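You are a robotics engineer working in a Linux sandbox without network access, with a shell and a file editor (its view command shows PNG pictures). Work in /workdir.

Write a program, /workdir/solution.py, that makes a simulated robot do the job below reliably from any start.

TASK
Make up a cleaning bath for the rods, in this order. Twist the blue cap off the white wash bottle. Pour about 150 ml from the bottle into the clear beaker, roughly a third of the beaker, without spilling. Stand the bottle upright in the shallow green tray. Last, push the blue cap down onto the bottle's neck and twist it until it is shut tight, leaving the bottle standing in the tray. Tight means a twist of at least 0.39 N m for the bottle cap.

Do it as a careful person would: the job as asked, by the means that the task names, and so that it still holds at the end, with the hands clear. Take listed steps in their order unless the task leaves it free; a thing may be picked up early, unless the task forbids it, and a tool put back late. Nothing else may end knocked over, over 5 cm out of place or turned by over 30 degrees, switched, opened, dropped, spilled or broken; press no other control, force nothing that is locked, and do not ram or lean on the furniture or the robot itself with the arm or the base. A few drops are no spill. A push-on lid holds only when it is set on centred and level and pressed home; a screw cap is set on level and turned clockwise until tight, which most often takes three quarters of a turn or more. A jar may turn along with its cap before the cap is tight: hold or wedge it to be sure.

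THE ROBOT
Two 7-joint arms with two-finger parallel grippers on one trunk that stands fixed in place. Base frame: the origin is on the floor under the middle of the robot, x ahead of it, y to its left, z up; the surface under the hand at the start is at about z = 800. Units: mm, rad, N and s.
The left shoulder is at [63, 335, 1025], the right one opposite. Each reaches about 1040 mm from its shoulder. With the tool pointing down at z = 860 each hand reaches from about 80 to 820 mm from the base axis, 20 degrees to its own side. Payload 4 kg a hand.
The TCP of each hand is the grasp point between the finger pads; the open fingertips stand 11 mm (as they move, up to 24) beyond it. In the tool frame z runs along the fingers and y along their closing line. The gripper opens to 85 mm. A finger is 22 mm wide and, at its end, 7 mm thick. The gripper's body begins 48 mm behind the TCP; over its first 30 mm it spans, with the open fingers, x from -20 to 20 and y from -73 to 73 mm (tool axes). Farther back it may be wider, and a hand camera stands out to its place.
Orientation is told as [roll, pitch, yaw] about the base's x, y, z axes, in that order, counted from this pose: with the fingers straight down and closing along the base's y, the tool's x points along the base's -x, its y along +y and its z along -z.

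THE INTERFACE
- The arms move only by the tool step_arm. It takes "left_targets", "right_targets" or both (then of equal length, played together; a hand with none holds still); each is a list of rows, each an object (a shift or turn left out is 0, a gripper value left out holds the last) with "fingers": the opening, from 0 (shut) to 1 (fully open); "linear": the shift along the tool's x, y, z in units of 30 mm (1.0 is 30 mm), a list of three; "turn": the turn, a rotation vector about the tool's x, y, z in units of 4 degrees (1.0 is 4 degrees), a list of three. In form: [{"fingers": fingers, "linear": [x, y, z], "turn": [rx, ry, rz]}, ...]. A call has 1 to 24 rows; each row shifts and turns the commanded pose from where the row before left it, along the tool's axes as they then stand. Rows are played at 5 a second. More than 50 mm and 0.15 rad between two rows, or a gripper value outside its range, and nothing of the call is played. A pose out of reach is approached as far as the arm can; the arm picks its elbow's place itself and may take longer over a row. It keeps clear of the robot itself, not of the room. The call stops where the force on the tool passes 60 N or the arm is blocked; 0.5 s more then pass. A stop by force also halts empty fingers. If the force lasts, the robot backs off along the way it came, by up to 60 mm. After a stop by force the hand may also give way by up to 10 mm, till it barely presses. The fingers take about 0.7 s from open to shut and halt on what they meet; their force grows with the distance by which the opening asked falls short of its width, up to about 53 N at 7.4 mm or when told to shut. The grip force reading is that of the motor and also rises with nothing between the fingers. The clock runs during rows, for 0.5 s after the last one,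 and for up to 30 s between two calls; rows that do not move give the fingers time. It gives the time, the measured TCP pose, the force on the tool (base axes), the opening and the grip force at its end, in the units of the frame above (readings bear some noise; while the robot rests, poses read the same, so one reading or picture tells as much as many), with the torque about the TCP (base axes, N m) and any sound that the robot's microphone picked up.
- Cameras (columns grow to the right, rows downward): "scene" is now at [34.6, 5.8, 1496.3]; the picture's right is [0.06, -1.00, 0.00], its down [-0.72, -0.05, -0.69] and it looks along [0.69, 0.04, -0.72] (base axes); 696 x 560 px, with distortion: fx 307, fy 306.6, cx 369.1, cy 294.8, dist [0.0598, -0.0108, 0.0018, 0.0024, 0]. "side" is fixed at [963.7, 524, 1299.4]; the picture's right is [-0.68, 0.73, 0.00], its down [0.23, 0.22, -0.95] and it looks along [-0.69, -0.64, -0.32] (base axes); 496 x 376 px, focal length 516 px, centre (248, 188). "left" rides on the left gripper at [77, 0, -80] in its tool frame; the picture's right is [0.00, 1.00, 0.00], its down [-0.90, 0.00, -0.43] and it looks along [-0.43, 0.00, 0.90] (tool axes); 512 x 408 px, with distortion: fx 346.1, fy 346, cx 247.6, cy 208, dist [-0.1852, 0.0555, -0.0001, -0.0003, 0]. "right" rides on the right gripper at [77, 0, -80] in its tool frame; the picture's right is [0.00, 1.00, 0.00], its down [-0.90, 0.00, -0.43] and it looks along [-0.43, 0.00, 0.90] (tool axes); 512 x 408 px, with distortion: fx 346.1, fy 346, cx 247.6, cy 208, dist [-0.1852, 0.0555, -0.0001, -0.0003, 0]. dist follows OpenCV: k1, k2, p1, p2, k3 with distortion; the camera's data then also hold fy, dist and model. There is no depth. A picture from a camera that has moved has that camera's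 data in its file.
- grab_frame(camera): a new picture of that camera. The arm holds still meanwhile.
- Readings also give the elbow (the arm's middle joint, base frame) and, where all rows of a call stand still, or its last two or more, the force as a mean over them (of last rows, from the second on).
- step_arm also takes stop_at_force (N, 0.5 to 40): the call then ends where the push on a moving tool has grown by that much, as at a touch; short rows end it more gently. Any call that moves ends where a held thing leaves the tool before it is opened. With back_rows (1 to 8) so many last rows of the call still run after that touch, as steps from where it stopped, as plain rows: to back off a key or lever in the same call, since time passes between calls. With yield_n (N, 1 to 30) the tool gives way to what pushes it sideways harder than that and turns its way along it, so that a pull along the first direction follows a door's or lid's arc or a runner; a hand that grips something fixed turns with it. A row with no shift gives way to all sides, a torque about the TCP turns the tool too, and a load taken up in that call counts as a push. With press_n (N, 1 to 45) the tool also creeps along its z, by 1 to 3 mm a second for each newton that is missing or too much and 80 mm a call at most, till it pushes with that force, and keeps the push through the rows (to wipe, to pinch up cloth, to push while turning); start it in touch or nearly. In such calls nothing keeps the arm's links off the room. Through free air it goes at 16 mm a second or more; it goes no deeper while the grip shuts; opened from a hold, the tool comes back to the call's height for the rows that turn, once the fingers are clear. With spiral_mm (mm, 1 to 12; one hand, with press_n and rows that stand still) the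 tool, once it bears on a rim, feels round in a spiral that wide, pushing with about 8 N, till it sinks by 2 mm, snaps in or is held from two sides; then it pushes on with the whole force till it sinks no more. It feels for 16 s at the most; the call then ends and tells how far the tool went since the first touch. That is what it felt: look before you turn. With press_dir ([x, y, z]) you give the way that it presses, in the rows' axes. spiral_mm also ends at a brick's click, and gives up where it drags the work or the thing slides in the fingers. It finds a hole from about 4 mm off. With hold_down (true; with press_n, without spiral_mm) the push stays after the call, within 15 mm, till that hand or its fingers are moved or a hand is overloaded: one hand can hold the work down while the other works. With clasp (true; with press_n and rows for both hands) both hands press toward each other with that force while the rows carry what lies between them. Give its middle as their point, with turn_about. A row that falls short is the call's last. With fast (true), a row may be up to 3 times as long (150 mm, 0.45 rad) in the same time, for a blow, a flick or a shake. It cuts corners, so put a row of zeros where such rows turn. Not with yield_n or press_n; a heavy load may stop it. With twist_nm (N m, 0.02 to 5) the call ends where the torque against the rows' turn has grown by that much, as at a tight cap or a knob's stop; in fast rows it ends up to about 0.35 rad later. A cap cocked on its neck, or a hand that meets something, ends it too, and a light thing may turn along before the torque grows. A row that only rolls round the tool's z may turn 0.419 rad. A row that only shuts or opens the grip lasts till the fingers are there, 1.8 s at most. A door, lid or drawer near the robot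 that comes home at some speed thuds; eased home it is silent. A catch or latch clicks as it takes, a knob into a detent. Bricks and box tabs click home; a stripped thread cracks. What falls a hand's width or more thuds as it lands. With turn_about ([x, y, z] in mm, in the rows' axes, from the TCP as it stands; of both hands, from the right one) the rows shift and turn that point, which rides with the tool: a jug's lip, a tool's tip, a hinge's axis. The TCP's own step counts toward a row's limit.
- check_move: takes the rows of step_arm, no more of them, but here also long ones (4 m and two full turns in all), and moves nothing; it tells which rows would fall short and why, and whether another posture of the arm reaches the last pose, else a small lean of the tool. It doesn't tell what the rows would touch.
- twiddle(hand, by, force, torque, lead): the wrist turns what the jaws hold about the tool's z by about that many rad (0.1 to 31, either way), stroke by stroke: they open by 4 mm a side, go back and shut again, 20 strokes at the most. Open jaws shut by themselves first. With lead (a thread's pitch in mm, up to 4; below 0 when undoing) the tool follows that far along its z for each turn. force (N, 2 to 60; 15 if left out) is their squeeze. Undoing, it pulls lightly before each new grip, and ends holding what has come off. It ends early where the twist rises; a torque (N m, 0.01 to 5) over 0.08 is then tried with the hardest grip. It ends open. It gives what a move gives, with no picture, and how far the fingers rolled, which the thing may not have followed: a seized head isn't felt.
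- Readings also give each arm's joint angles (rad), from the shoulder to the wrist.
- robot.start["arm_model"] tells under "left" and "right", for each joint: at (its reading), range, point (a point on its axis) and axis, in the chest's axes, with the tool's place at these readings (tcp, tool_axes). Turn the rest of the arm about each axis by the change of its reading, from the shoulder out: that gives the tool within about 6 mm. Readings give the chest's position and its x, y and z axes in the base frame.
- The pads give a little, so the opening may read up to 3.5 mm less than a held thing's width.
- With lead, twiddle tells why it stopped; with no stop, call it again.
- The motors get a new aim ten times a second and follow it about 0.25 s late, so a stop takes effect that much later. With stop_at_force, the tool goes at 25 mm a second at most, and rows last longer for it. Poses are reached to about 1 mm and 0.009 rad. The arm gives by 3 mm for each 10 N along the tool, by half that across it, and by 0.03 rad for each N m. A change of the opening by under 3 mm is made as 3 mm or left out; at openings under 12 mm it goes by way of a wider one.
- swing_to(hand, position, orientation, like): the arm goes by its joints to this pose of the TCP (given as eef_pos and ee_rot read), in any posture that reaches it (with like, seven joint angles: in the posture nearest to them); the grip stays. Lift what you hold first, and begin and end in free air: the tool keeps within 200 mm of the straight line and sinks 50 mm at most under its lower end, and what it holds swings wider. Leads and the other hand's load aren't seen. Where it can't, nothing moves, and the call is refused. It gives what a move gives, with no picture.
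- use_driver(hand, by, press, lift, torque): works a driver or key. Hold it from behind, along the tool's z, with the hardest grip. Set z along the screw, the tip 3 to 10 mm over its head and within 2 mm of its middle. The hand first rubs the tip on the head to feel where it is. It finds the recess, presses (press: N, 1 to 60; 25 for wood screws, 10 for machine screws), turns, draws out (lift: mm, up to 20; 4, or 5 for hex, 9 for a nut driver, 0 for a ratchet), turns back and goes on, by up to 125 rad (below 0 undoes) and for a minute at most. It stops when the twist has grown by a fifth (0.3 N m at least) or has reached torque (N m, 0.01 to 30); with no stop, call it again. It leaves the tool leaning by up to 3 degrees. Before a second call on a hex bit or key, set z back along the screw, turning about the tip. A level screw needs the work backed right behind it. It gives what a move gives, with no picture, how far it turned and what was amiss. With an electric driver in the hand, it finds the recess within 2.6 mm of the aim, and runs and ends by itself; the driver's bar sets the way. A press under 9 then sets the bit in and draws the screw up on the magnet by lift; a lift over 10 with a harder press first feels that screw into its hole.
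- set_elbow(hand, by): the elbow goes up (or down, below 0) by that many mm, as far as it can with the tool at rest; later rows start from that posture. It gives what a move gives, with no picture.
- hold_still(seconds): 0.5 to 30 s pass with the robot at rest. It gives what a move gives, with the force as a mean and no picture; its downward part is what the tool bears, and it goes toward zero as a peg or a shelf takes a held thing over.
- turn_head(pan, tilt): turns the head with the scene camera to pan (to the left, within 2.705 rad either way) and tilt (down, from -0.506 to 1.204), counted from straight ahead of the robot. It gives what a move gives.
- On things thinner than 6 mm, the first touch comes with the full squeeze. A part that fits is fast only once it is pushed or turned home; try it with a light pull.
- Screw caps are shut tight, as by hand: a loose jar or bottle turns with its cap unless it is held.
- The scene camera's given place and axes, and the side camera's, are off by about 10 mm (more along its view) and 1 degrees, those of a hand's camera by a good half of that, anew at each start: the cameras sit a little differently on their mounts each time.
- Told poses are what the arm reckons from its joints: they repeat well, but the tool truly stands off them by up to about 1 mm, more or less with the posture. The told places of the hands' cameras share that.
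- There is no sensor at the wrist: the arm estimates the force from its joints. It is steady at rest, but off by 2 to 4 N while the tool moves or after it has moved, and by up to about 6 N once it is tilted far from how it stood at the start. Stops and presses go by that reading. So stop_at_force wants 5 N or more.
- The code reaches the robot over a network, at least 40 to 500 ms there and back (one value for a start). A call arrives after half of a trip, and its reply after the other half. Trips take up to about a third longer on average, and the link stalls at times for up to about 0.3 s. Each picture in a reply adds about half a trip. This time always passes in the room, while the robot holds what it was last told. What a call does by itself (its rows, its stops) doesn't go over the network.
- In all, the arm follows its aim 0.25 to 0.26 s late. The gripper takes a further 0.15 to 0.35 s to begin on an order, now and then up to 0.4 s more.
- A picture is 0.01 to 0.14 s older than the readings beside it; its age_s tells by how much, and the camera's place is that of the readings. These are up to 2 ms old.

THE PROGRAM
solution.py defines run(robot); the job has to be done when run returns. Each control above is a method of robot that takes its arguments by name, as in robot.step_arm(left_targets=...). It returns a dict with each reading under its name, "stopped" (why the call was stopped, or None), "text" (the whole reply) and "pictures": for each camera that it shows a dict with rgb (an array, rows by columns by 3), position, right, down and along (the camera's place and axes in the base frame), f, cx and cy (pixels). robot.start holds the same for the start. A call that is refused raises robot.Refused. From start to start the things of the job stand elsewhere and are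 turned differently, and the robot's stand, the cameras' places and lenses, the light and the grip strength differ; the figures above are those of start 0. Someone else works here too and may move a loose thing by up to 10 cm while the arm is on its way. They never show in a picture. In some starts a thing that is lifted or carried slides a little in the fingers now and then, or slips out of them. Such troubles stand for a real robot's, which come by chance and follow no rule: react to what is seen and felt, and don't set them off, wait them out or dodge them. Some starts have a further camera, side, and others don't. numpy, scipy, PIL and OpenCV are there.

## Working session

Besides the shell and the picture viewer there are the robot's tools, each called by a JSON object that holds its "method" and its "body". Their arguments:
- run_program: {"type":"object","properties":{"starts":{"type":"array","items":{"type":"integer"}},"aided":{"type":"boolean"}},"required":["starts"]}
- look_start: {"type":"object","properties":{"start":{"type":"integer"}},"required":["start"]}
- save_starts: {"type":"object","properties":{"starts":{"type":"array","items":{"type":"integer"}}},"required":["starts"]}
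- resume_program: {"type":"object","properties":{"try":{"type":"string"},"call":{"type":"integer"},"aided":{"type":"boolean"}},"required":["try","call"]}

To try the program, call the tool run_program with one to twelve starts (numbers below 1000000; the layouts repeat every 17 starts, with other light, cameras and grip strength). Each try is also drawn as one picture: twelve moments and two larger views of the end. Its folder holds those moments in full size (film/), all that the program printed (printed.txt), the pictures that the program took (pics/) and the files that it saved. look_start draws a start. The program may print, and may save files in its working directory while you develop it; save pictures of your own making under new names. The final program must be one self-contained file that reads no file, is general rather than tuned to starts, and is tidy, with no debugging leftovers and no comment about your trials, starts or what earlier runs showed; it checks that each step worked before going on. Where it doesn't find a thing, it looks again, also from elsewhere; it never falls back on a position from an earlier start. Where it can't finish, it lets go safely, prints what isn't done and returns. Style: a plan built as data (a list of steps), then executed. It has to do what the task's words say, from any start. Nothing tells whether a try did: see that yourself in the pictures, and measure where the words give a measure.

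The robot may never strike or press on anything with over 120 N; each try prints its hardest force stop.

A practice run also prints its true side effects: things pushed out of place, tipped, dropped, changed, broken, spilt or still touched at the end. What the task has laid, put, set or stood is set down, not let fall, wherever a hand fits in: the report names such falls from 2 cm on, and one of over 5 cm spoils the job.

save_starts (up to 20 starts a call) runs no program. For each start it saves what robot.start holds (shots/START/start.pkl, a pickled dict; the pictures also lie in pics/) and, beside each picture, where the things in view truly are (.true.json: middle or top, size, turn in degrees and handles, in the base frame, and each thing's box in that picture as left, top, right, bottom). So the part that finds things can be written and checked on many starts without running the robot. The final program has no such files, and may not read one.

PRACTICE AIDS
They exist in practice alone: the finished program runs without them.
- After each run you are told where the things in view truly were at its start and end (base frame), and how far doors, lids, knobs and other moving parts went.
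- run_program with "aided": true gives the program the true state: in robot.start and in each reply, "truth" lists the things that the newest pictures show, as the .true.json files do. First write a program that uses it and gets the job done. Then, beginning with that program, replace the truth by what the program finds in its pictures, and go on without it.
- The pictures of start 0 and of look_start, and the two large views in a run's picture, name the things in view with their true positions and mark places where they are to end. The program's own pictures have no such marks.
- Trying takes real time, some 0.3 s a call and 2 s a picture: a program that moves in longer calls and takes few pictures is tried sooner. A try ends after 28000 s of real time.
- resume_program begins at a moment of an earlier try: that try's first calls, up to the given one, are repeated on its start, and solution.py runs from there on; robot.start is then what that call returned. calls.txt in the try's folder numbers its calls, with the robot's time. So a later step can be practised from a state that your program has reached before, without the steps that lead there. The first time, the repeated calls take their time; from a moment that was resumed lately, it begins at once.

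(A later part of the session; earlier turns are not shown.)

```bash
cd /workdir/dev; wc -l p*_*.py; cat build.sh; cat p0_head.py p1_geom.py
```

```text
   69 p0_head.py
  179 p1_geom.py
  123 p2_view.py
  276 p3_find.py
  224 p4_plan.py
  102 p5_hand.py
  624 p6_job.py
 1597 total
#!/bin/bash
cd /workdir/dev; cat p[0-9]_*.py "$@" > ../solution.py; python3 -m pyflakes ../solution.py 2>/dev/null; python3 -c "import ast;ast.parse(open('/workdir/solution.py').read())"; wc -l ../solution.py
"""Makes up the cleaning bath: cap off, 150 ml into the beaker, bottle into the tray, cap on tight.

One hand, the holder, takes the bottle from the side and pours by rolling its wrist. The other, the
capper, works the cap from above, lays it aside for the pour, and watches the level in the beaker.

Lengths are in mm and angles in rad, in the base frame unless said otherwise. A pose is (x, y, z,
yaw, dip, roll): the fingers point toward yaw and dip below level, and are rolled about themselves;
with no roll the hand's camera hangs beneath or behind them.
"""
import collections
import contextlib
import copy
import itertools
import math

import cv2
import numpy as np
from scipy import ndimage
from scipy.optimize import least_squares
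from scipy.spatial.distance import cdist
from scipy.spatial.transform import Rotation

DEG = math.pi / 180
UP = np.array([0.0, 0.0, 1.0])
TOOL_DOWN = np.diag([-1.0, 1.0, -1.0])
SIDE = {"left": 1, "right": -1}
BENCH = 800.0
WORKPLACE = (560.0, 0.0), (350, 520)  # middle and half size of what the arms can work on
CELL, FLAT_H, CLUTTER_H = 10, 24, 160

# The things of the job.
WANTED_ML, TIGHT_NM = 150.0, 0.6
BOTTLE_R, BOTTLE_H = 37.0, 188.0
BOTTLE_PROFILE = np.array([(0, 16.5), (14, 16.5), (16, 19), (20, 18.5), (52, 37), (188, 37)])  # from the mouth
MOUTH_R, NECK_R, COLLAR_DROP = 14.0, 16.5, 16.0
CAP_R, CAP_H, CAP_TOP, THREAD_PITCH = 19.0, 16.0, 191.0, 4.0
ML_PER_DEGREE = 20.0  # what a bottle of this shape gives as it is tilted on, once it flows
BEAKER_R, BEAKER_H, BORE_R, BEAKER_FLOOR = 39.0, 110.0, 36.0, 4.0
TRAY_SIZE, TRAY_H, TRAY_FLOOR = (138.0, 115.0), 16.0, 9.0

# How the hands take them.
GRIP_H, GRIP_PAST, GRIP_DIP, STAND_OFF = 95.0, 2.0, 25 * DEG, 75.0
CAP_SINK = 4.0  # how far the cap's top lies beyond the TCP
CAP_HOVER = 62.0  # from this height over the cap's seat the camera sees the mouth past the held cap
FINGERTIP = np.array([11.0, 0.0, 22.5])  # its corner in the tool frame, with the cap between the fingers
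PINCH_H = 24.5  # the TCP's height for taking the cap off the bench
CARRY = 35.0  # how high the bottle is carried
SWING_Z = 1110.0  # above this a hand swings clear of all that stands on the bench
MOST_SLIDE = np.array([18.0, 9.0, 0.12])  # beyond this the bottle is set down and taken anew
IN_TRAY = 20.0  # how far the bottle may stand from the tray's middle
LEAST_TURN = 2.5  # a cap that binds sooner is not on its thread

# The hand in the tool frame: its camera, and balls (x, y, z, radius) that cover it, the fingers' first.
EYE, EYE_TILT = np.array([77.0, 0.0, -80.0]), 25.5 * DEG
HAND = np.array([(0, side * y, z, r) for y, z, r in ((46, 3, 12), (48, -20, 14), (56, -50, 18), (52, -78, 20))
                 for side in (-1, 1)]
                + [(83, 0, -88, 19), (55, 0, -108, 18), (-46, 0, -100, 22), (0, 0, -80, 38), (0, 0, -120, 44),
                   (58, 28, -158, 23), (58, -28, -158, 23), (0, 0, -165, 48), (0, 0, -215, 48),
                   (0, 0, -262, 48), (0, 0, -309, 54)], float)


class Setback(Exception):
    """A step did not work out; it may be tried again."""


class NoWay(Setback):
    """No clear route was found for an arm."""


# ---------------------------------------------------------------- geometry

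def unit(v):
    v = np.asarray(v, float)
    return v / np.sqrt(np.einsum("...i,...i", v, v) + 1e-18)[..., None]


def rot(vector):
    return Rotation.from_rotvec(np.asarray(vector, float)).as_matrix()


def rotvec(R):
    return Rotation.from_matrix(R).as_rotvec()


def heading(yaw):
    return np.stack([np.cos(yaw), np.sin(yaw), 0 * yaw], -1)


def gap(a, b):
    """Distance in the plane of the bench."""
    return np.linalg.norm(a[..., :2] - b[..., :2], axis=-1)


def shortfall(value, wanted):
    """0 where value is as large as wanted, 1 where it is 0."""
    return np.maximum(1 - value / wanted, 0) ** 2


def pose_at(place, yaw, dip, roll=0.0):
    return np.stack(np.broadcast_arrays(*np.moveaxis(place, -1, 0), yaw, dip, roll), -1)


def frame(pose):
    """The tool's axes, as columns."""
    angles = np.reshape(pose[..., 3:], (-1, 3)) + [0, math.pi / 2, 0]
    return Rotation.from_euler("ZYZ", angles).as_matrix().reshape(*pose.shape[:-1], 3, 3)


def shifted(pose, by):
    return pose + np.concatenate([by, 0 * by], -1)


def backed(pose, distance):
    return shifted(pose, -distance * frame(pose)[..., 2])


def raised(pose, z):
    """The pose, brought up to z if it is lower."""
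    return shifted(pose, UP * np.maximum(z - pose[..., 2], 0)[..., None])


def between(stops, step, turn):
    """The poses along straight lines through stops, at most step and turn apart, without the first."""
    poses = []
    for a, b in itertools.pairwise(stops):
        way = b - a
        count = math.ceil(max(np.linalg.norm(way[..., :3], axis=-1).max() / step,
                              np.abs(way[..., 3:]).sum(-1).max() / turn))
        poses += [a + way * (k + 1) / count for k in range(count)]
    return poses


def bottle_balls(foot):
    return np.array([(*foot + UP * h, r) for h, r in ((15, 40), (45, 40), (75, 40), (105, 40), (135, 40), (175, 25))])


def grip_pose(foot, yaw):
    """The holder's pose round an upright bottle."""
    return pose_at(foot + UP * GRIP_H + GRIP_PAST * heading(yaw), yaw, GRIP_DIP)


def retreat(pose, distance=STAND_OFF):
    """The stops by which the holder leaves the bottle: back, then up."""
    away = backed(pose, distance)
    return [away, raised(pose_at(away[..., :3], away[..., 3], 2 * GRIP_DIP), SWING_Z)]


def pinch_pose(foot, yaw, dip):
    """The capper's pose round a loose cap, with the lowest point of the fingertips just over its foot."""
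    pose = pose_at(foot + 2 * UP, yaw, dip)
    corner = FINGERTIP * [round(math.cos(dip) * 1.9), 1, 1]
    return shifted(pose, -frame(pose) @ corner)


def held_bottle(slide):
    """The mouth and the axis of the held bottle in the holder's tool frame.

    slide is how far it has gone along its axis, out of the fingers, and into an outward lean."""
    along, out, lean = np.moveaxis(slide, -1, 0)[..., None]
    upward, outward = np.array([[-1, 0, 0], [0, 0, 1]]) @ rot([0, GRIP_DIP, 0])
    axis = upward * np.cos(lean) + outward * np.sin(lean)
    return (BOTTLE_H - GRIP_H + along) * axis + (out - GRIP_PAST) * outward, axis


# The same for a bottle just taken, and balls that cover it.
HELD_MOUTH, HELD_AXIS = held_bottle(np.zeros(3))
HELD = np.array([(*HELD_MOUTH - s * HELD_AXIS, r) for s, r in ((8, 17), (58, 37), (90, 37), (120, 37), (151, 37))]
                + [(*HELD_MOUTH - 180 * HELD_AXIS + rot(HELD_AXIS * k * math.pi / 4) @ [0, 30, 0], 9) for k in range(8)])


def pour_pose(beaker, yaw, sense, tilt, mouth=HELD_MOUTH):
    """The holder's pose that has the bottle tilted toward the beaker, its lip as low over it as is safe.

    sense is the way the wrist rolls, and mouth is where the bottle's mouth lies in the tool frame."""
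    tilt = max(tilt, 1e-3)
    roll = math.acos((math.cos(tilt) - HELD_AXIS[2] ** 2) / HELD_AXIS[0] ** 2)
    pose = pose_at(beaker, yaw, GRIP_DIP, sense * roll)
    axes = frame(pose)
    toward = unit(axes @ HELD_AXIS * [1, 1, 0])
    short = np.interp(tilt, [0, 55 * DEG], [100, 10])
    along = np.linspace(0, BOTTLE_H, 95)
    bulge = np.interp(along, *BOTTLE_PROFILE.T) - NECK_R
    behind = along * math.sin(tilt) - bulge * math.cos(tilt)
    below = along * math.cos(tilt) + bulge * math.sin(tilt)
    over_rim = BEAKER_H + 12 + below[short + behind < BEAKER_R + 10].max(initial=0)
    lip = UP * max(over_rim, CARRY + below.max()) - short * toward
    return shifted(pose, lip + NECK_R * (UP * math.sin(tilt) - toward * math.cos(tilt)) - axes @ mouth)


def look_pose(target, yaw, slope, distance):
    """The pose whose camera looks down at target by slope, with target clear of the fingers."""
    pose = pose_at(target, yaw, slope + EYE_TILT - 13 * DEG)
    sight = heading(yaw) * np.cos(slope)[..., None] - UP * np.sin(slope)[..., None]
    return shifted(pose, -sight * distance[..., None] - frame(pose) @ EYE)


class Arm:
    """Kinematics of one arm, for many postures at a time."""

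    def __init__(self, model, chest):
        self.at = np.array(model["at"])
        self.low, self.high = np.array(model["range"]).T
        self.points = np.array(model["point"]) + chest
        self.axes = unit(model["axis"])
        self.skews = np.cross(np.eye(3), self.axes[:, None])
        self.tcp = np.array(model["tcp"]) + chest
        self.tool = Rotation.from_matrix(np.array(model["tool_axes"]).T).as_matrix()

    def forward(self, q):
        """The TCPs, tool axes, joint places and joint axes of postures q."""
        R, shift = np.tile(np.eye(3), (len(q), 1, 1)), np.zeros((len(q), 3))
        points, axes = np.empty((2, len(q), 7, 3))
        for i, K in enumerate(self.skews):
            points[:, i], axes[:, i] = R @ self.points[i] + shift, R @ self.axes[i]
            angle = (q[:, i] - self.at[i])[:, None, None]
            R = R @ (np.eye(3) + np.sin(angle) * K + (1 - np.cos(angle)) * (K @ K))
            shift = points[:, i] - R @ self.points[i]
        return R @ self.tcp + shift, R @ self.tool, points, axes

    def inverse(self, poses, q, rounds):
        """Postures near q that reach the poses, and by how much each falls short."""
        wanted = frame(poses)
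        for left in range(rounds, -1, -1):
            tcp, tool, points, axes = self.forward(q)
            error = np.c_[(poses[:, :3] - tcp) / 300, rotvec(wanted @ tool.transpose(0, 2, 1))]
            if left == 0:
                return q, 300 * np.linalg.norm(error, axis=1)
            Jt = np.concatenate([np.cross(axes, tcp[:, None] - points) / 300, axes], 2)
            damped = Jt.transpose(0, 2, 1) @ Jt + 1e-3 * np.eye(6)
            step = (Jt @ np.linalg.solve(damped, error[..., None]))[..., 0]
            step /= np.maximum(1, 2 * np.abs(step).max(1, keepdims=True))
            q = np.clip(q + step, self.low, self.high)

    def strain(self, q):
        """What postures cost for being near a joint's end, a stretched elbow or a straight wrist."""
        spare = np.minimum(np.minimum(q - self.low, self.high - q).min(1), q[:, 3] - 0.3)
        return np.where(spare > 0.02, 3 * shortfall(spare, 0.4) + shortfall(np.abs(q[:, 5]), 0.3), np.inf)

    def balls(self, q, load=HELD[:0]):
        """Balls that cover the load, the hand and the arm in postures q."""
        tcp, tool, points, _ = self.forward(q)
        carried = np.r_[load, HAND]
        shares = np.array([0.2, 0.4, 0.6, 0.8, 1.0])[:, None]
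        links = [points[:, None, a] + shares * (points[:, None, b] - points[:, None, a]) for a, b in ((5, 3), (3, 1))]
        centres = np.concatenate([tcp[:, None] + carried[:, :3] @ tool.transpose(0, 2, 1), *links], 1)
        return np.dstack([centres, np.tile(np.r_[carried[:, 3], [52] * 10], (len(q), 1))])
```

```bash
cd /workdir/dev; cat p2_view.py p3_find.py
```

```text
# ---------------------------------------------------------------- pictures

class View:
    """One picture with the geometry of the camera that took it."""

    def __init__(self, camera, picture):
        self.camera = camera
        told = np.array([picture[k] for k in ("right", "down", "along")], float)
        self.told = np.array(picture["position"], float), Rotation.from_matrix(told).as_matrix()
        self.origin, self.axes = self.told
        f = picture["f"]
        self.K = np.array([[f, 0, picture["cx"]], [0, picture.get("fy", f), picture["cy"]], [0, 0, 1.0]])
        self.dist = np.array(picture.get("dist", np.zeros(5)), float)
        self.rgb = np.asarray(picture["rgb"])
        tone = cv2.GaussianBlur(np.log(self.rgb.astype(np.float32) + 20), (0, 0), 0.7)
        self.light = tone.mean(2)
        colour = tone - self.light[..., None]
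        grey = np.abs(colour).max(2) < 0.15
        red, green, blue = np.moveaxis(colour - np.median(colour[grey], 0), 2, 0)
        self.blue, self.green = blue - red, green - np.maximum(red, blue)
        self.pale = self.light - 2 * np.maximum(self.blue - 0.15, 0)  # glass makes dark things lighter, blue ones greyer
        self.hidden = np.zeros(self.light.shape, np.uint8)

    def correct(self, mount):
        """Takes in how the camera sits off its told place: a shift and a turn, in its own axes."""
        self.origin = self.told[0] + mount[:3] @ self.told[1]
        self.axes = rot(mount[3:6]) @ self.told[1]
        return self

    def project(self, points):
        shape = np.shape(points)[:-1]
        x, y, z = (self.axes @ (np.reshape(points, (-1, 3)) - self.origin).T).astype(np.float32)
        z = np.maximum(z, 1e-3)
        x, y = x / z, y / z
        r2 = np.minimum(x * x + y * y, 3)
        k1, k2, p1, p2, k3 = self.dist.tolist()
        (fx, _, cx), (_, fy, cy), _ = self.K.tolist()
        gain = 1 + r2 * (k1 + r2 * (k2 + r2 * k3)) + 2 * p1 * y + 2 * p2 * x
        return np.stack([(x * gain + p2 * r2) * fx + cx, (y * gain + p1 * r2) * fy + cy], -1).reshape(*shape, 2)

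    def slopes(self, pixels):
        """The lines of sight through pixels, in the camera's axes, one unit deep."""
        pixels = np.asarray(pixels, float).reshape(-1, 1, 2)
        flat = cv2.undistortPointsIter(pixels, self.K, self.dist, None, None, (cv2.TERM_CRITERIA_COUNT, 20, 0))
        return np.c_[flat.reshape(-1, 2), np.ones(len(pixels))]

    def sample(self, image, points):
        """The values of image where the points show; nan where they are hidden or out of the picture."""
        pixels = self.project(points)
        count = pixels.size // 2
        table = np.resize(pixels.reshape(-1, 2), (count // 1024 + 1, 1024, 2))
        image = np.where(self.hidden, np.nan, image).astype(np.float32)
        values = cv2.remap(image, table, None, cv2.INTER_LINEAR, borderValue=math.nan)
        return values.ravel()[:count].reshape(pixels.shape[:-1])

    def hide(self, balls):
        """Leaves out of the picture what these balls cover."""
        for *centre, radius in balls:
            sight = unit(centre - self.origin)
            if (centre - self.origin) @ self.axes[2] > radius:
                rim = rot(sight * np.arange(16)[:, None] * math.pi / 8) @ unit(np.cross(sight, self.axes[1]))
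                cv2.fillConvexPoly(self.hidden, self.project(centre + radius * rim).clip(-9e3, 9e3).astype(np.int32), 1)
        return self


def level_grid(centre, half, step, z):
    x, y = (centre[i] + np.arange(-(half[i] // step), half[i] // step + 1) * step for i in range(2))
    return np.stack(np.broadcast_arrays(x[:, None], y[None], float(z)), -1)


def grain_matches(views, step=2.0, half=12, reach=28):
    """Spots of the bench's grain that show in two views: pairs of (view, lines of sight)."""
    grid, edge = level_grid(*WORKPLACE, step, BENCH), half + reach
    grains, usable = [], []
    for view in views:
        flat = np.nan_to_num(view.sample(view.light, grid))
        fine = cv2.GaussianBlur(flat, (0, 0), 0.7) - cv2.GaussianBlur(flat, (0, 0), 4)
        calm = ~ndimage.maximum_filter((np.abs(fine) > 0.22) | (flat < 1), 7)
        grains.append(np.tanh(fine / 0.06) * calm)
        usable.append(ndimage.uniform_filter(calm.astype(float), 2 * half + 1) > 0.9)
    matches = []
    for a, b in itertools.combinations(range(len(views)), 2):
        spots = []
        for i, j in np.argwhere((usable[a] & usable[b])[edge:-edge:16, edge:-edge:16]) * 16 + edge:
            fit = cv2.matchTemplate(grains[b][i - edge:i + edge + 1, j - edge:j + edge + 1],
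                                    grains[a][i - half:i + half + 1, j - half:j + half + 1], cv2.TM_CCOEFF_NORMED)
            u, v = np.unravel_index(fit.argmax(), fit.shape)
            if fit[u, v] > 0.6 and 0 < min(u, v) and max(u, v) < 2 * reach:
                shift = [u - reach + crest(fit[u - 1:u + 2, v]), v - reach + crest(fit[u, v - 1:v + 2]), 0]
                spots.append((grid[i, j], grid[i, j] + step * np.array(shift)))
        if spots:
            matches.append([(views[k], views[k].slopes(views[k].project(points)))
                            for k, points in zip((a, b), np.array(spots).transpose(1, 0, 2))])
    return matches


def crest(three):
    """Where the parabola through three values peaks, counted from the middle one."""
    return 0.5 * (three[2] - three[0]) / max(2 * three[1] - three[0] - three[2], 1e-9)


def calibrate(views):
    """How each camera sits off its told place, from making the views agree on the bench's grain."""
    matches = grain_matches(views)
    hand, head = [4, 4, 7] + [0.008] * 3 + [1] * 3, [7, 7, 15] + [0.014] * 3 + [0] * 3

    def mounts(x):
        return dict(zip(("left", "right", "scene"), x.reshape(3, 9) * [hand, hand, head]))

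    def on_bench(view, slopes, mount):
        origin, rays = view.correct(mount[view.camera]).origin + mount[view.camera][6:], slopes @ view.axes
        return origin[:2] + rays[:, :2] * (BENCH - origin[2]) / rays[:, 2:]

    def misfit(x):
        mount = mounts(x)
        return np.concatenate([(on_bench(*a, mount) - on_bench(*b, mount)).ravel() for a, b in matches] + [3 * x])

    x = np.zeros(27)
    for scale in (3, 1):
        x = least_squares(misfit, x, loss="soft_l1", f_scale=scale, xtol=1e-3).x
    return mounts(x)


# ---------------------------------------------------------------- finding things

SHOWS = 0.4  # the quality from which a thing counts as seen
SHOWS_WELL = 0.5  # the same where it was not expected, and for the cap, as other things are blue too


def ring(height, radius, count=32, part=1.0, middle=0.0):
    """Outline points on a circle, or on part of it; middle 0 is the side toward the camera."""
    return np.array([(height, radius, middle + t * part * math.pi, 0) for t in np.linspace(-1, 1, count, False) + 1 / count])


def near_arc(height, radius, count=12):
    """Outline points on the arc of a circle that lies between the two flanks."""
    return np.array([(height, radius, 0, t) for t in np.linspace(-0.9, 0.9, count)])


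def flanks(low, high, radius, count=10):
    """Outline points on the two straight sides of a cylinder."""
    return np.array([(h, radius, 0, t) for h in np.linspace(low, high, count) for t in (-1, 1)])


def outline(view, shape, feet, axes, width):
    """Points just inside, on and just outside the outline of a round thing, for many poses of it."""
    height, radius, angle, share = shape.T
    axes = np.broadcast_to(axes, feet.shape)
    rise = ((view.origin - feet) * axes).sum(1, keepdims=True)
    toward = view.origin - feet - rise * axes
    away = np.linalg.norm(toward, axis=1, keepdims=True)
    frame = np.stack([unit(toward), np.cross(axes, unit(toward)), axes], 1)
    angle = angle + share * np.arccos(np.minimum(radius / away, 1))
    out = np.stack([np.cos(angle), np.sin(angle), 0 * angle], -1)
    on = out * radius[:, None] + UP * height[:, None]
    sight = unit(on - np.c_[away, 0 * away, rise][:, None])
    across = unit(out - sight * np.einsum("...i,...i", out, sight)[..., None]) @ frame
    return feet[:, None] + on @ frame + width * np.array([-1, 0, 1])[:, None, None, None] * across


def lighter(view, points):
    inside, _, outside = view.sample(view.light, points)
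    return np.tanh((inside - outside) / 0.3)


def paler(view, points):
    inside, _, outside = view.sample(view.pale, points)
    return np.tanh((inside - outside) / 0.1) * (np.abs(inside - outside) < 0.8)


def darker(view, points):
    return -lighter(view, points)


def any_edge(view, points):
    inside, _, outside = view.sample(view.light, points)
    return np.tanh(np.abs(inside - outside) / 0.2)


def pale_line(view, points):
    inside, on, outside = view.sample(view.pale, points)
    return np.tanh(np.minimum(on - inside, on - outside) / 0.08 + 0.3)


def blue_edge(view, points):
    light, blue = view.sample(view.light, points[::2]), view.sample(view.blue, points[::2])
    return np.tanh(np.hypot(light[0] - light[1], blue[0] - blue[1]) / 0.35) * np.clip(blue[0] / 0.15 - 0.5, -0.3, 1)


def blue(view, points):
    return np.clip(view.sample(view.blue, points[1]) / 0.15 - 1, -1, 1)


def not_blue(view, points):
    return -blue(view, points)


def no_more_blue(view, points):
    return not_blue(view, points) - 1


BODY = [(lighter, np.r_[near_arc(3, BOTTLE_R - 1), flanks(8, 130, BOTTLE_R, 12)])]
CLOSE_BODY = [(any_edge, flanks(8, 130, BOTTLE_R, 30))]
CAP = [(blue_edge, np.r_[ring(0, CAP_R, 20, 0.42, math.pi), near_arc(-CAP_H, CAP_R, 20)]),
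       (lighter, ring(0, CAP_R, 8, 0.35)), (blue, ring(0, 9, 12))]
MOUTH = [(darker, ring(0, MOUTH_R, 12, 0.3)), (blue_edge, ring(-COLLAR_DROP - 1, CAP_R, 24, 0.48)),
         (not_blue, ring(0, 9, 12, 0.5))]
LOOSE_CAP = [(blue_edge, np.r_[ring(CAP_H / 2, CAP_R, 16, 0.42, math.pi), near_arc(-CAP_H / 2, CAP_R, 16), flanks(-6, 6, CAP_R, 3)]),
             (no_more_blue, ring(0, 2 * CAP_R, 8))]
BLUE_SPOT = [(blue, ring(0, 7, 12)), (not_blue, ring(0, 2 * CAP_R, 12))]
HOLLOW = [(darker, ring(CAP_H, CAP_R - 3.5, 12, 0.3, math.pi))]
CAPPED = BODY + [(blue_edge, ring(CAP_TOP, CAP_R, 24))]
UNCAPPED = BODY + [(blue_edge, ring(BOTTLE_H - COLLAR_DROP - 1, CAP_R, 8, 0.45))]
BEAKER = [(pale_line, ring(BEAKER_H - 1, BEAKER_R - 0.7, 24)),
          (paler, np.r_[near_arc(3, BEAKER_R - 1.5, 8), flanks(10, 95, BEAKER_R, 6)])]


def match(views, model, feet, axes, width, either_end=False):
    """How well the outline of model shows in views for each pose: 1 at best, about 0 by chance."""
    total, seen = np.zeros(len(feet)), np.zeros(len(feet))
    for view in views:
        step = max(width, 1.5 * np.linalg.norm(feet.mean(0) - view.origin) / view.K[0, 0])
        facing = np.sign(((view.origin - feet) * axes).sum(1, keepdims=True)) if either_end else 1
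        for test, shape in model:
            values = test(view, outline(view, shape, feet, facing * axes, step))
            total += np.nansum(values, 1)
            seen += np.isfinite(values).sum(1)
    return total / np.maximum(seen, sum(len(shape) for _, shape in model) * (0.3 + 0.2 * len(views)))


def refine(score, guess, spread, width):
    """The best parameters near guess and their score, by ever narrower random sampling."""
    random, mean, cover = np.random.default_rng(0), np.array(guess, float), np.diag(np.square(spread))
    for turn in range(12):
        trials = random.multivariate_normal(mean, cover, 300)
        best = trials[np.argsort(score(trials, width * 0.75 ** turn))[-30:]]
        cover = 0.2 * cover + 1.3 * np.cov(best.T)
        mean = best.mean(0)
    return mean, float(score(mean[None], 0)[0])


def search(score, centre, half, step):
    """The places on a grid that score best among their neighbours, the best first."""
    grid = level_grid(centre, half, step, 0)[..., :2]
    values = np.concatenate([score(part, step) for part in np.array_split(grid.reshape(-1, 2), grid.size // 4000 + 1)])
    values = values.reshape(grid.shape[:2])
    peaks = values == ndimage.maximum_filter(values, 9)
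    return grid[peaks][np.argsort(-values[peaks])[:5]]


def find_standing(views, model, z, area=WORKPLACE, step=4):
    """Where on level z an upright round thing stands, most likely in the area's middle, and how well it shows."""
    def score(places, width):
        return match(views, model, np.c_[places, np.full(len(places), z)], UP, max(width, 2.5))

    place, quality = max((refine(score, place, [step] * 2, step) for place in search(score, *area, step)),
                         key=lambda found: found[1] + 0.15 * (math.dist(found[0], area[0][:2]) < 10))
    return np.r_[place, z], quality


def find_near(view, model, guess, spread):
    """Where exactly an upright round thing is that lies near guess and as high, and how well it shows."""
    def score(places, width):
        return match([view], model, places, UP, width) - (gap(places, guess) / 40) ** 2

    place, quality = refine(score, guess, [spread, spread, 0], spread)
    return place, quality * (gap(place, guess) < 3 * spread)


def find_held_cap(view, tcp, axes):
    """The cap in the fingers: the middle of its top in the tool frame and its lean, and how well it shows."""
    usual = np.array([0, 0, CAP_SINK, 0])

    def score(trials, width):
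        upward = np.c_[np.sin(trials[:, 3]), 0 * trials[:, 3], -np.cos(trials[:, 3])]
        unusual = (((trials - usual) / [35, 8, 35, 1]) ** 2).sum(1)
        return match([view], CAP, tcp + trials[:, :3] @ axes.T, upward @ axes.T, width) - unusual

    return refine(score, usual, [3, 0.7, 3, 0.05], 4)


def find_slide(own_view, other_view, model, tcp, axes, last):
    """How the held bottle has slid: as last, unless the views clearly show otherwise.

    The holding hand's camera sees the flanks from close by; the other one sees the two ends."""
    def best(view, shape, slides, width):
        mouths, upward = held_bottle(slides)
        feet = tcp + (mouths - BOTTLE_H * upward) @ axes.T
        fit = np.max([match([view], shape, feet + aside * axes[:, 1], upward @ axes.T, width)
                      for aside in np.linspace(-2, 2, 7)], 0) - np.abs(slides - last) @ [0.003, 0.012, 1.2]
        note("slide", slides[fit.argmax()], fit.max())
        return slides[fit.argmax()]

    slides = np.array(list(itertools.product(last[:1], range(-10, 32), np.linspace(-0.2, 0.2, 21))))
    _, out, lean = best(own_view, CLOSE_BODY, slides, 0.8)
    return best(other_view, model, np.array([(along, out, lean) for along in range(-50, 15)]), 2.5)


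def find_loose_cap(views, z, area):
    """Where on level z the loose cap lies, the yaw of its axis if it is on its side, and how well it shows."""
    def middles(trials, height):
        return np.c_[trials[:, :2], np.full(len(trials), z + height)]

    def spot(trials, _):
        return match(views, BLUE_SPOT, middles(trials, 12), UP, 0)

    def flat(trials, width):
        return match(views, LOOSE_CAP, middles(trials, CAP_H / 2), UP, width)

    def on_side(trials, width):
        return match(views, LOOSE_CAP, middles(trials, CAP_R), heading(trials[:, 2]), width, either_end=True)

    fits = []
    for place in search(spot, *area, 6)[:3]:
        fits += [refine(flat, place, [5, 5], 6)] + [refine(on_side, [*place, yaw], [5, 5, 0.5], 6) for yaw in (0, 1, 2)]
    (x, y, *yaw), quality = max(fits, key=lambda found: found[1])
    return np.array([x, y, z]), yaw[0] if yaw else None, quality


def liquid_volume(view, before, beaker, expected):
    """The ml in the beaker, or None if no surface shows against a view from before the pour.

    It goes by the surface's far edge, below which the picture gets lighter and bluer; the near edge
    is easily mistaken for the beaker's floor."""
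    heights = np.arange(0, BEAKER_H - 10, 0.5)
    volumes = math.pi * BORE_R ** 2 * (heights - BEAKER_FLOOR) / 1000
    shape = np.concatenate([ring(h, BORE_R, 31, 0.4, math.pi) for h in heights])
    points = outline(view, shape, beaker[None], UP, 0)[1].reshape(len(heights), -1, 3)

    def edge(now, then, contrast):
        change = np.nan_to_num(view.sample(now, points) - before.sample(then, points))
        steps = -ndimage.gaussian_filter1d(ndimage.uniform_filter1d(change, 3), 3.5, axis=0, order=1)
        return ndimage.gaussian_filter1d(np.tanh(steps / contrast).mean(1), 2)

    fit = (edge(view.light, before.light, 0.006) + edge(view.blue, before.blue, 0.003)) / 2 - ((volumes - expected) / 360) ** 2
    note("level", heights[fit.argmax()], fit.max(), volumes[fit.argmax()], expected)
    return volumes[fit.argmax()] if fit.max() > 0.25 else None


def mean_seen(values, least):
    """The mean over the last axis of what was seen, made smaller where fewer than least values were."""
    return np.nansum(values, -1) / np.maximum(np.isfinite(values).sum(-1), least)


def find_tray(views, area=WORKPLACE):
    """The middle of the tray, and how well its green rim shows."""
    z, half = BENCH + TRAY_H - 3, np.array(TRAY_SIZE) / 2
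    along = np.linspace(-0.85, 0.85, 8)
    border = np.array([p for side in (-1, 1) for t in along for p in (side + 1j * t, t + 1j * side)])
    normal = np.trunc(border.real) + 1j * np.trunc(border.imag)
    border = border.real * half[0] + 1j * border.imag * half[1]

    def green(places, offsets):
        points = (places[:, :1] + 1j * places[:, 1:2]) + offsets
        points = np.stack([points.real, points.imag, np.full(points.shape, z)], -1)
        return np.concatenate([np.clip(view.sample(view.green, points) / 0.15, 0, 1) for view in views], -1)

    def filled(places, _):
        return mean_seen(green(places, 0.7 * border[::2] * np.exp(2j * np.arange(16))), 8 + 3 * len(views))

    def framed(poses, width):
        inside, outside = (green(poses, (border + side * max(width, 4) * normal) * np.exp(1j * poses[:, 2:]))
                           for side in (-1, 1))
        return mean_seen(inside - outside, 12 + 6 * len(views))

    fits = [refine(framed, [*place, yaw], [10, 10, 0.4], 18)
            for place in search(filled, *area, 10)[:2] for yaw in np.arange(3) * math.pi / 3]
    pose, quality = max(fits, key=lambda found: found[1])
    return np.array([pose[0], pose[1], BENCH + TRAY_FLOOR]), quality


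def bare_bench(view):
    """Where the picture shows bare bench: wide stretches that are dull grey and have no sharp edge."""
    edge = cv2.morphologyEx(view.light, cv2.MORPH_GRADIENT, np.ones((3, 3)))
    usual = np.nanmedian(view.sample(view.light, level_grid(*WORKPLACE, 20, BENCH)))
    calm = (edge < 0.18) & (view.light < usual + 0.6) & (np.abs(view.blue) < 0.15) & (view.green < 0.08)
    regions = ndimage.label(ndimage.minimum_filter(calm & (view.hidden == 0), 5))[0]
    wide = np.bincount(regions.ravel()) > 0.04 * regions.size
    return ndimage.maximum_filter(wide[regions] & (regions > 0), 3)


def clutter_heights(views):
    """For a grid over the workplace: how high something may stand there, as no view saw past it.

    A thing that hides no bench beyond its own footprint from any view is flat."""
    grid, low = level_grid(*WORKPLACE, CELL, BENCH), BENCH + FLAT_H / 2
    points = grid + UP * np.arange(4, CLUTTER_H, 8)[:, None, None, None]
    bare = np.array([view.sample(bare_bench(view), points) for view in views])
    filled = np.logical_and.accumulate(~(bare > 0.5).any(0))
    covered = filled[0] | ((bare[:, 1] > 0.5).sum(0) < 0.3 * np.isfinite(bare[:, 1]).sum(0))
    footprint, standing = ndimage.maximum_filter(covered, 3).astype(float), np.zeros_like(filled)
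    for view, seen in zip(views, np.isfinite(bare)):
        behind = points + (points - view.origin) * (low - points[..., 2:]) / (points[..., 2:] - view.origin[2])
        cells = np.moveaxis((behind - grid[0, 0])[..., :2] / CELL, -1, 0)
        standing |= filled & seen & (ndimage.map_coordinates(footprint, cells, order=0) == 0)
    tall = ndimage.uniform_filter(standing.sum(0) - 0.06 * filled.sum(0), 7) > 0
    return BENCH + np.maximum(FLAT_H * covered, 8 * filled.sum(0) * tall)
```

```bash
cd /workdir/dev; cat p4_plan.py p5_hand.py
```

```text
# ---------------------------------------------------------------- planning

YAWS = np.arange(-45, 361, 15) * DEG  # for the left hand; the right one's are mirrored
TURNS = np.arange(-120, 121, 15) * DEG
TRUNK = np.array([(0, 0, z, 75) for z in range(800, 1600, 100)], float)
ELBOW_UP = np.array([[0.4, 0.3, 0.0, 1.5, 0.0, 1.4, 1.5]])
POSTURES = np.array([(0.4, 0.5, out, 1.5, wrist, 1.0, roll) for out in (-0.3, 0.5) for wrist in (-1.5, 1.5) for roll in (-1.5, 1.5)])
CRUISES = [0, 1050, 1100, 1150]
IN_FINGERS = np.array([[0.0, 0, 10, 26]])  # a ball that covers the held cap
FOREHAND = 13  # so many of an arm's balls lie close round what it holds
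FROM_ABOVE = [(slope * DEG, distance) for slope, distance in ((65, 420), (45, 420), (40, 560))]  # slopes and distances to look from
FROM_ASIDE = [(slope * DEG, distance) for slope in (26, 34) for distance in (310, 380)]


def clearance(points, balls):
    """How far each point is from the nearest of balls."""
    return (cdist(points.reshape(-1, 3), balls[:, :3]) - balls[:, 3]).min(1).reshape(points.shape[:-1])


class Room:
    """What stands on the bench: the clutter as a field of distances, and the things of the job."""

    def __init__(self, heights, bottle, beaker, tray, cap=None):
        self.bottle, self.beaker, self.tray, self.cap = bottle, beaker, tray, cap
        self.grid = level_grid(*WORKPLACE, CELL, BENCH)
        heights = np.where(np.minimum(gap(self.grid, bottle), gap(self.grid, beaker)) < BEAKER_R + 15, BENCH, heights)
        heights = np.where(gap(self.grid, tray) < 90, np.minimum(heights, BENCH + TRAY_H), heights)
        self.bare = heights == BENCH
        above = BENCH + 4 * np.arange(75) > heights[..., None]
        self.field = ndimage.distance_transform_edt(above, sampling=(CELL, CELL, 4))

    def cells(self, points):
        return np.moveaxis((points - self.grid[0, 0]) / (CELL, CELL, 4), -1, 0)

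    def crowding(self, balls, bottle, others):
        """What it costs to have balls so near the clutter, the beaker, a standing bottle and other balls."""
        centres, radii = balls[..., :3], balls[..., 3]
        clutter = ndimage.map_coordinates(self.field, self.cells(centres), order=1, mode="nearest") - radii
        solid = clearance(centres, np.r_[TRUNK, others])
        for foot, radius, height in ((self.beaker, BEAKER_R, BEAKER_H), (bottle, BOTTLE_R, CAP_TOP)):
            if foot is not None:
                aside, above = gap(centres, foot) - radius, centres[..., 2] - foot[2] - height
                solid = np.minimum(solid, np.hypot(np.maximum(aside, 0), np.maximum(above, 0)))
        clutter, solid = clutter.min(-1), (solid - radii).min(-1)
        return np.where((clutter > -20) & (solid > 0), 3 * shortfall(clutter, 20) + 4 * shortfall(solid, 35), np.inf)

    def is_bare(self, points):
        return ndimage.map_coordinates(self.bare, self.cells(points)[:2], order=0)

    def beneath(self, place):
        """The point of the bench or of the tray's floor that lies under place."""
        return np.r_[place[:2], self.tray[2] if gap(place, self.tray) < TRAY_SIZE[1] / 2 else BENCH]

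    def free_spots(self, radius, shunned=None, berth=0):
        """Places on the bare bench where a thing may be put for a while, those nearest the bottle first."""
        roomy = CELL * ndimage.distance_transform_edt(np.pad(self.bare, 1))[1:-1, 1:-1] > radius + 25
        for thing, distance in [(thing, radius + 105) for thing in (self.beaker, self.tray, self.cap)] + [(shunned, berth)]:
            roomy &= thing is None or gap(self.grid, thing) > distance
        spots = self.grid[::3, ::3][(roomy & (self.grid[..., 0] > 360))[::3, ::3]]
        if not len(spots):
            raise NoWay("no free place was found on the bench")
        return spots[np.argsort(gap(spots, self.bottle))]


class Routes:
    """Candidate routes of one hand: their named legs, their cost, and the pose and posture they end in."""

    def __init__(self, hand, room):
        self.arm, self.side, self.room = hand.arm, hand.side, room
        self.pose, self.q, self.cost, self.legs = hand.pose[None], hand.q[None], np.zeros(1), {}
        self.swept, self.ends = [], {}

    def pick(self, index):
        picked = copy.copy(self)
        picked.pose, picked.q, picked.cost = self.pose[index], self.q[index], self.cost[index]
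        picked.legs = {name: stops[index] for name, stops in self.legs.items()}
        picked.swept = [q[index] for q in self.swept]
        return picked

    def branch(self, *choices):
        """Every route with every combination of choices, and what each of these has chosen."""
        if not all(map(len, choices)):
            raise NoWay("no free place was found on the bench")
        index, *chosen = np.indices([len(self.cost), *map(len, choices)]).reshape(len(choices) + 1, -1)
        return self.pick(index), *(np.array(choice)[i] for choice, i in zip(choices, chosen))

    def follow(self, name, stops, bottle=None, others=HELD[:0], load=HELD[:0]):
        """Adds a leg through stops, at the cost of its length, its worst moment and its last."""
        stops = np.stack(np.broadcast_arrays(self.pose, *stops), 1)
        way = np.diff(stops, axis=1)
        length = np.linalg.norm(way[..., :3], axis=2).sum(1) / 1500 + np.abs(way[..., 3:]).sum((1, 2)) / 15
        self.q, alive = self.q.copy(), np.flatnonzero(np.isfinite(self.cost))
        worst, last = np.zeros((2, len(length)))
        for poses in between(stops.transpose(1, 0, 2), 45, 0.3):
            if len(alive):
                q, short = self.arm.inverse(poses[alive], self.q[alive], 2)
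                cost = self.arm.strain(q) + self.room.crowding(self.arm.balls(q, load), bottle, others)
                self.q[alive], last[alive] = q, np.where(short < 3, cost, np.inf)
                worst, alive = np.maximum(worst, last), alive[np.isfinite(last[alive])]
            self.swept = self.swept + [self.q.copy()]
        self.ends = {**self.ends, name: len(self.swept)}
        self.pose, self.cost, self.legs = stops[:, -1], self.cost + length + worst + last / 2, {**self.legs, name: stops[:, 1:]}
        return self

    def balls(self, load=HELD[:0], after=None, until=None):
        """Balls that cover the arm along the first route, between the ends of two of its legs."""
        postures = np.array(self.swept)[self.ends.get(after):self.ends.get(until), 0]
        return self.arm.balls(postures[::-2], load).reshape(-1, 4)

    def best(self, count):
        """The cheapest of the possible routes, one for each end pose."""
        order = np.argsort(self.cost)[:np.isfinite(self.cost).sum()]
        if not len(order):
            raise NoWay("no clear way was found for the arm")
        ends = np.c_[(heading(self.pose[:, 3]) * 9).round(), self.pose[:, 4:].round(2), np.sign(self.pose[:, 5]), self.q[:, 5] > 0][order]
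        return self.pick(order[np.sort(np.unique(ends, axis=0, return_index=True)[1])[:count]])

    def fly(self, name, goals, heights, others):
        """Adds a leg of the capper to goals (a pose for each route), at one of several heights."""
        routes, cruise = self.branch(heights)
        goals = np.repeat(goals, len(routes.cost) // len(goals), 0)
        stops = [raised(routes.pose, cruise), raised(goals, cruise), goals]
        return routes.follow(name, stops, self.room.bottle, others, IN_FINGERS)

    def carry(self, name, goals, others=HELD[:0]):
        """Adds a leg that takes the bottle to above goals: low if it can, round or over what is in the way."""
        routes, way = self.branch([(CARRY, 0), (CARRY, 110), (CARRY, -110), (CARRY + 35, 0), (BEAKER_H + 30, 0)])
        lift, bend = way.T
        goals = np.repeat(goals, len(routes.cost) // len(goals), 0)
        start, end = (raised(pose, BENCH + GRIP_H + lift) for pose in (routes.pose, goals))
        middle = shifted((start + end) / 2, bend[:, None] * unit(np.cross(UP, (end - start)[:, :3])))
        routes.cost = routes.cost + (lift - CARRY) / 20
        routes.follow(name + " up", [start], others=others)
        return routes.follow(name, [middle, end, raised(goals, BENCH + GRIP_H + CARRY)], others=others, load=HELD)


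def over_cap(hand, tops):
    """For caps with these tops: what it costs the hand to work them from above, and the balls of its arm there."""
    cost, q = np.zeros(len(tops)), np.repeat(ELBOW_UP, len(tops), 0)
    for height in (CAP_HOVER, 0):
        q, short = hand.arm.inverse(pose_at(tops + UP * height, hand.side * math.pi / 2, math.pi / 2), q, 15)
        cost = np.maximum(cost, np.where(short < 2, hand.arm.strain(q), np.inf))
    return cost, hand.arm.balls(q)[:, 11:]


def plan_take(routes, others):
    """To the standing bottle, from any side and in any posture."""
    bottle, present = routes.room.bottle, routes.q
    routes, yaw, seed = routes.branch(np.arange(0, 360, 15) * DEG, POSTURES * [routes.side, 1, routes.side, 1, 1, 1, 1])
    routes.pose = raised(backed(grip_pose(bottle, yaw), STAND_OFF), SWING_Z)
    routes.q, short = routes.arm.inverse(routes.pose, seed, 25)
    routes.cost = routes.cost + np.where(short < 1, np.abs(routes.q - present).sum(1) / 30, np.inf)
    routes.legs, routes.swept = {"swing": routes.pose[:, None]}, [routes.q]
    grip = grip_pose(bottle, yaw)
    return routes.follow("reach", [backed(grip, STAND_OFF)], bottle, others).follow("grip", [grip], None, others).best(16)


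def plan_shift(routes, spots, others):
    """With the bottle to one of spots."""
    routes, spot, turn = routes.branch(spots, np.array([-60, -30, 0, 30, 60]) * DEG)
    routes = routes.carry("shift", grip_pose(spot, routes.pose[:, 3] + turn), others).best(40)
    return routes.follow("stand", [shifted(routes.pose, -CARRY * UP)], others=others).best(20)


def plan_pour(routes, looks):
    """With the bottle to the beaker's side, through the whole tilt and upright again, in sight of one of looks."""
    routes, turn, sense = routes.branch(TURNS, [-1, 1])
    routes = routes.carry("to beaker", pour_pose(routes.room.beaker, routes.pose[:, 3] + turn, sense, 0)).best(80)
    tilts = np.array([20, 40, 55, 70, 85, 100, 70, 55, 30, 0]) * DEG
    arc = [pour_pose(routes.room.beaker, routes.pose[:, 3], np.sign(routes.pose[:, 5]), tilt) for tilt in tilts]
    routes = routes.follow("pour", arc, load=HELD).best(30)
    for i in range(len(routes.cost)):
        swept = routes.pick([i]).balls(HELD, after="to beaker")
        routes.cost[i] += (looks.cost + hindrance(looks, routes.room.beaker, swept, swept)).min()
    return routes.best(30)


def plan_tray(routes, capping, fetching):
    """With the bottle into the tray and the empty hand away, clear of the capper's balls there and, if it can, at the cap."""
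    routes, turn = routes.branch(TURNS)
    tray = routes.room.tray
    routes = routes.carry("to tray", grip_pose(tray, routes.pose[:, 3] + turn)).best(60)
    down = grip_pose(tray, routes.pose[:, 3])
    routes.follow("into tray", [down], others=capping)
    routes.cost += np.minimum(routes.room.crowding(routes.arm.balls(routes.q), None, fetching), 5)
    return routes.follow("away", retreat(down)).best(1)


def plan_above(routes, places, turns, others):
    """To a pose with the fingers straight down over one of places, from which they can go down there and turn."""
    routes, place, yaw = routes.branch(places, routes.side * YAWS)
    routes = routes.fly("reach", pose_at(place + CAP_HOVER * UP, yaw, math.pi / 2), CRUISES, others).best(20)
    near = (routes.room.bottle, others) if gap(places[0], routes.room.bottle) > BOTTLE_R else (None, others[FOREHAND:])
    return routes.follow("work", [routes.pose + [0, 0, -CAP_HOVER, turn, 0, 0] for turn in turns], *near).best(1)


def plan_turn_over(routes, foot, yaws, dip, others):
    """To a loose cap with the fingers tilted by dip, and with it a little way up and on to the opposite tilt."""
    routes, yaw = routes.branch(yaws)
    routes = routes.fly("reach", shifted(pinch_pose(foot, yaw, dip), 50 * UP), CRUISES, others).best(30)
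    bottle = routes.room.bottle
    routes, turn = routes.follow("grip", [shifted(routes.pose, -50 * UP)], bottle, others).branch(1.5 * TURNS)
    lifted = shifted(routes.pose, 20 * UP)
    routes.follow("turn", [lifted, pose_at(lifted[:, :3], lifted[:, 3] + turn, 140 * DEG)], bottle, others)
    return routes.follow("away", [shifted(routes.pose, 50 * UP)], bottle, others).best(1)


def plan_looks(routes, foot, angles, others):
    """To poses that look at what stands at foot; those with bare bench behind it cost less."""
    routes, yaw, angle = routes.branch(routes.side * YAWS, angles)
    behind = [foot + far * heading(yaw + aside) for far in (60, 85, 110, 135) for aside in (-0.25, 0, 0.25)]
    routes.cost = 2 * (1 - routes.room.is_bare(np.array(behind)).mean(0))
    return routes.fly("reach", look_pose(foot + 60 * UP, yaw, *angle.T), [1090, 1160], others).best(50)


def hindrance(looks, foot, swept, screen):
    """What it costs the routes of plan_looks that the balls swept are near the arm, and screen in the line of sight."""
    balls, target = looks.arm.balls(looks.q, IN_FINGERS), foot + 35 * UP
    eyes = looks.pose[:, :3] + frame(looks.pose) @ EYE
    sight = clearance(target + np.linspace(0.15, 0.9, 10)[:, None, None] * (eyes - target), screen).min(0)
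    room = (clearance(balls[..., :3], swept) - balls[..., 3]).min(1)
    return np.where(room > 5, 4 * shortfall(room, 45) + 8 * shortfall(np.maximum(sight, -10), 40), np.inf)


# ---------------------------------------------------------------- the hands

class Hand:
    """One arm: its last readings, the pose it was told, and its moves."""

    def __init__(self, robot, name):
        self.robot, self.name, self.side = robot, name, SIDE[name]
        self.arm = Arm(robot.start["arm_model"][name], np.array(robot.start["chest position"]))
        self.read(robot.start)
        self.pose = self.aim = self.at_rest = None

    def read(self, reply):
        self.tcp = np.array(reply[self.name + "_eef_pos"])
        self.axes = Rotation.from_euler("xyz", reply[self.name + "_ee_rot"]).as_matrix() @ TOOL_DOWN
        self.q = np.array(reply[self.name + "_joint angles"])
        self.opening = reply[self.name + "_opening"]
        return reply["stopped"] if "stopped" in reply else None

    def balls(self):
        return self.arm.balls(self.q[None])[0]

    def sweep(self, stops):
        """Balls that cover the arm on a short way through stops."""
        poses = np.array([self.pose, *between([self.pose, *stops], 50, 0.3)])
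        return self.arm.balls(self.arm.inverse(poses, np.tile(self.q, (len(poses), 1)), 8)[0]).reshape(-1, 4)

    def take_stock(self, near):
        """After a call that left the hand somewhere else than told: goes on from where it is."""
        twist = rotvec(self.axes @ frame(near).T)[2]
        self.pose, self.aim = pose_at(self.tcp, near[3] + twist, near[4], near[5]), (self.tcp, self.axes)

    def swing(self, pose, near=ELBOW_UP):
        q, _ = self.arm.inverse(pose[None], near, 25)
        self.read(self.robot.swing_to(
            hand=self.name, position=pose[:3].tolist(), like=q[0].tolist(),
            orientation=Rotation.from_matrix(frame(pose) @ TOOL_DOWN).as_euler("xyz").tolist()))
        self.pose, self.aim = pose, (pose[:3], frame(pose))

    def rows(self, rows, **options):
        return self.read(self.robot.step_arm(**{self.name + "_targets": rows}, **options))

    def move(self, stops, step=40, turn=0.13, **options):
        """Goes along straight lines through stops. Returns why it was stopped, or None."""
        poses = between([self.pose, *stops], step, turn)
        astray = rotvec(self.aim[1].T @ frame(self.pose))
        if np.linalg.norm(astray) > turn:
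            count = math.ceil(np.linalg.norm(astray) / 0.14)
            self.rows([{"turn": (astray / count / (4 * DEG)).tolist()}] * count)
            self.aim = self.aim[0], frame(self.pose)
        elif np.linalg.norm(astray) > 0.005:
            poses.insert(0, self.pose)
        for start in range(0, len(poses), 24):
            part = np.array(poses[start:start + 24])
            aims = [self.aim, *zip(part[:, :3], frame(part))]
            stopped = self.rows([{"linear": (axes.T @ (next_place - place) / 30).tolist(),
                                  "turn": (rotvec(axes.T @ next_axes) / (4 * DEG)).tolist()}
                                 for (place, axes), (next_place, next_axes) in itertools.pairwise(aims)], **options)
            off = np.linalg.norm(part[:, :3] - self.tcp, axis=1) + 200 * np.linalg.norm(frame(part) - self.axes, axis=(1, 2))
            self.pose, self.aim = part[-1], aims[-1]
            if stopped or off[-1] > 20:
                self.take_stock(part[off.argmin()])
                return stopped or "the arm fell short of its aim"
        return None

    def go(self, stops, step=40, turn=0.13):
        stopped = self.move(stops, step, turn)
        if stopped:
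            raise Setback(f"the {self.name} arm was stopped: {stopped}")

    def settle(self, pose):
        """Goes to pose and takes out what the arm is then still off by."""
        self.go([pose], 20)
        if np.linalg.norm(self.tcp - pose[:3]) > 0.7:
            self.aim = self.tcp, self.aim[1]
            self.pose = pose_at(self.tcp, *pose[3:])
            self.go([pose])

    def lower(self, depth):
        """Goes down until it meets something, by depth at the most. Tells whether it did."""
        return self.move([shifted(self.pose, -depth * UP)], 4, stop_at_force=6) is not None

    def fingers(self, opening):
        self.rows([{"fingers": opening}, {}, {}])

    def work(self, reply):
        """Takes in a call in which the hand turned about its fingers and found its own height."""
        before, stopped = self.q[6], self.read(reply)
        self.take_stock(pose_at(self.tcp, self.pose[3] - self.side * (self.q[6] - before), *self.pose[4:]))
        return stopped or ""

    def twiddle(self, **options):
        """Turns what the fingers hold. Returns why it ended, and how far they rolled."""
        reply = self.robot.twiddle(hand=self.name, **options)
        return self.work(reply), reply["fingers rolled"]

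    def press(self, rows, **options):
        return self.work(self.robot.step_arm(**{self.name + "_targets": rows}, press_n=12, **options))

    def holds(self, radius):
        return -6 < self.opening - 2 * radius < 3
```

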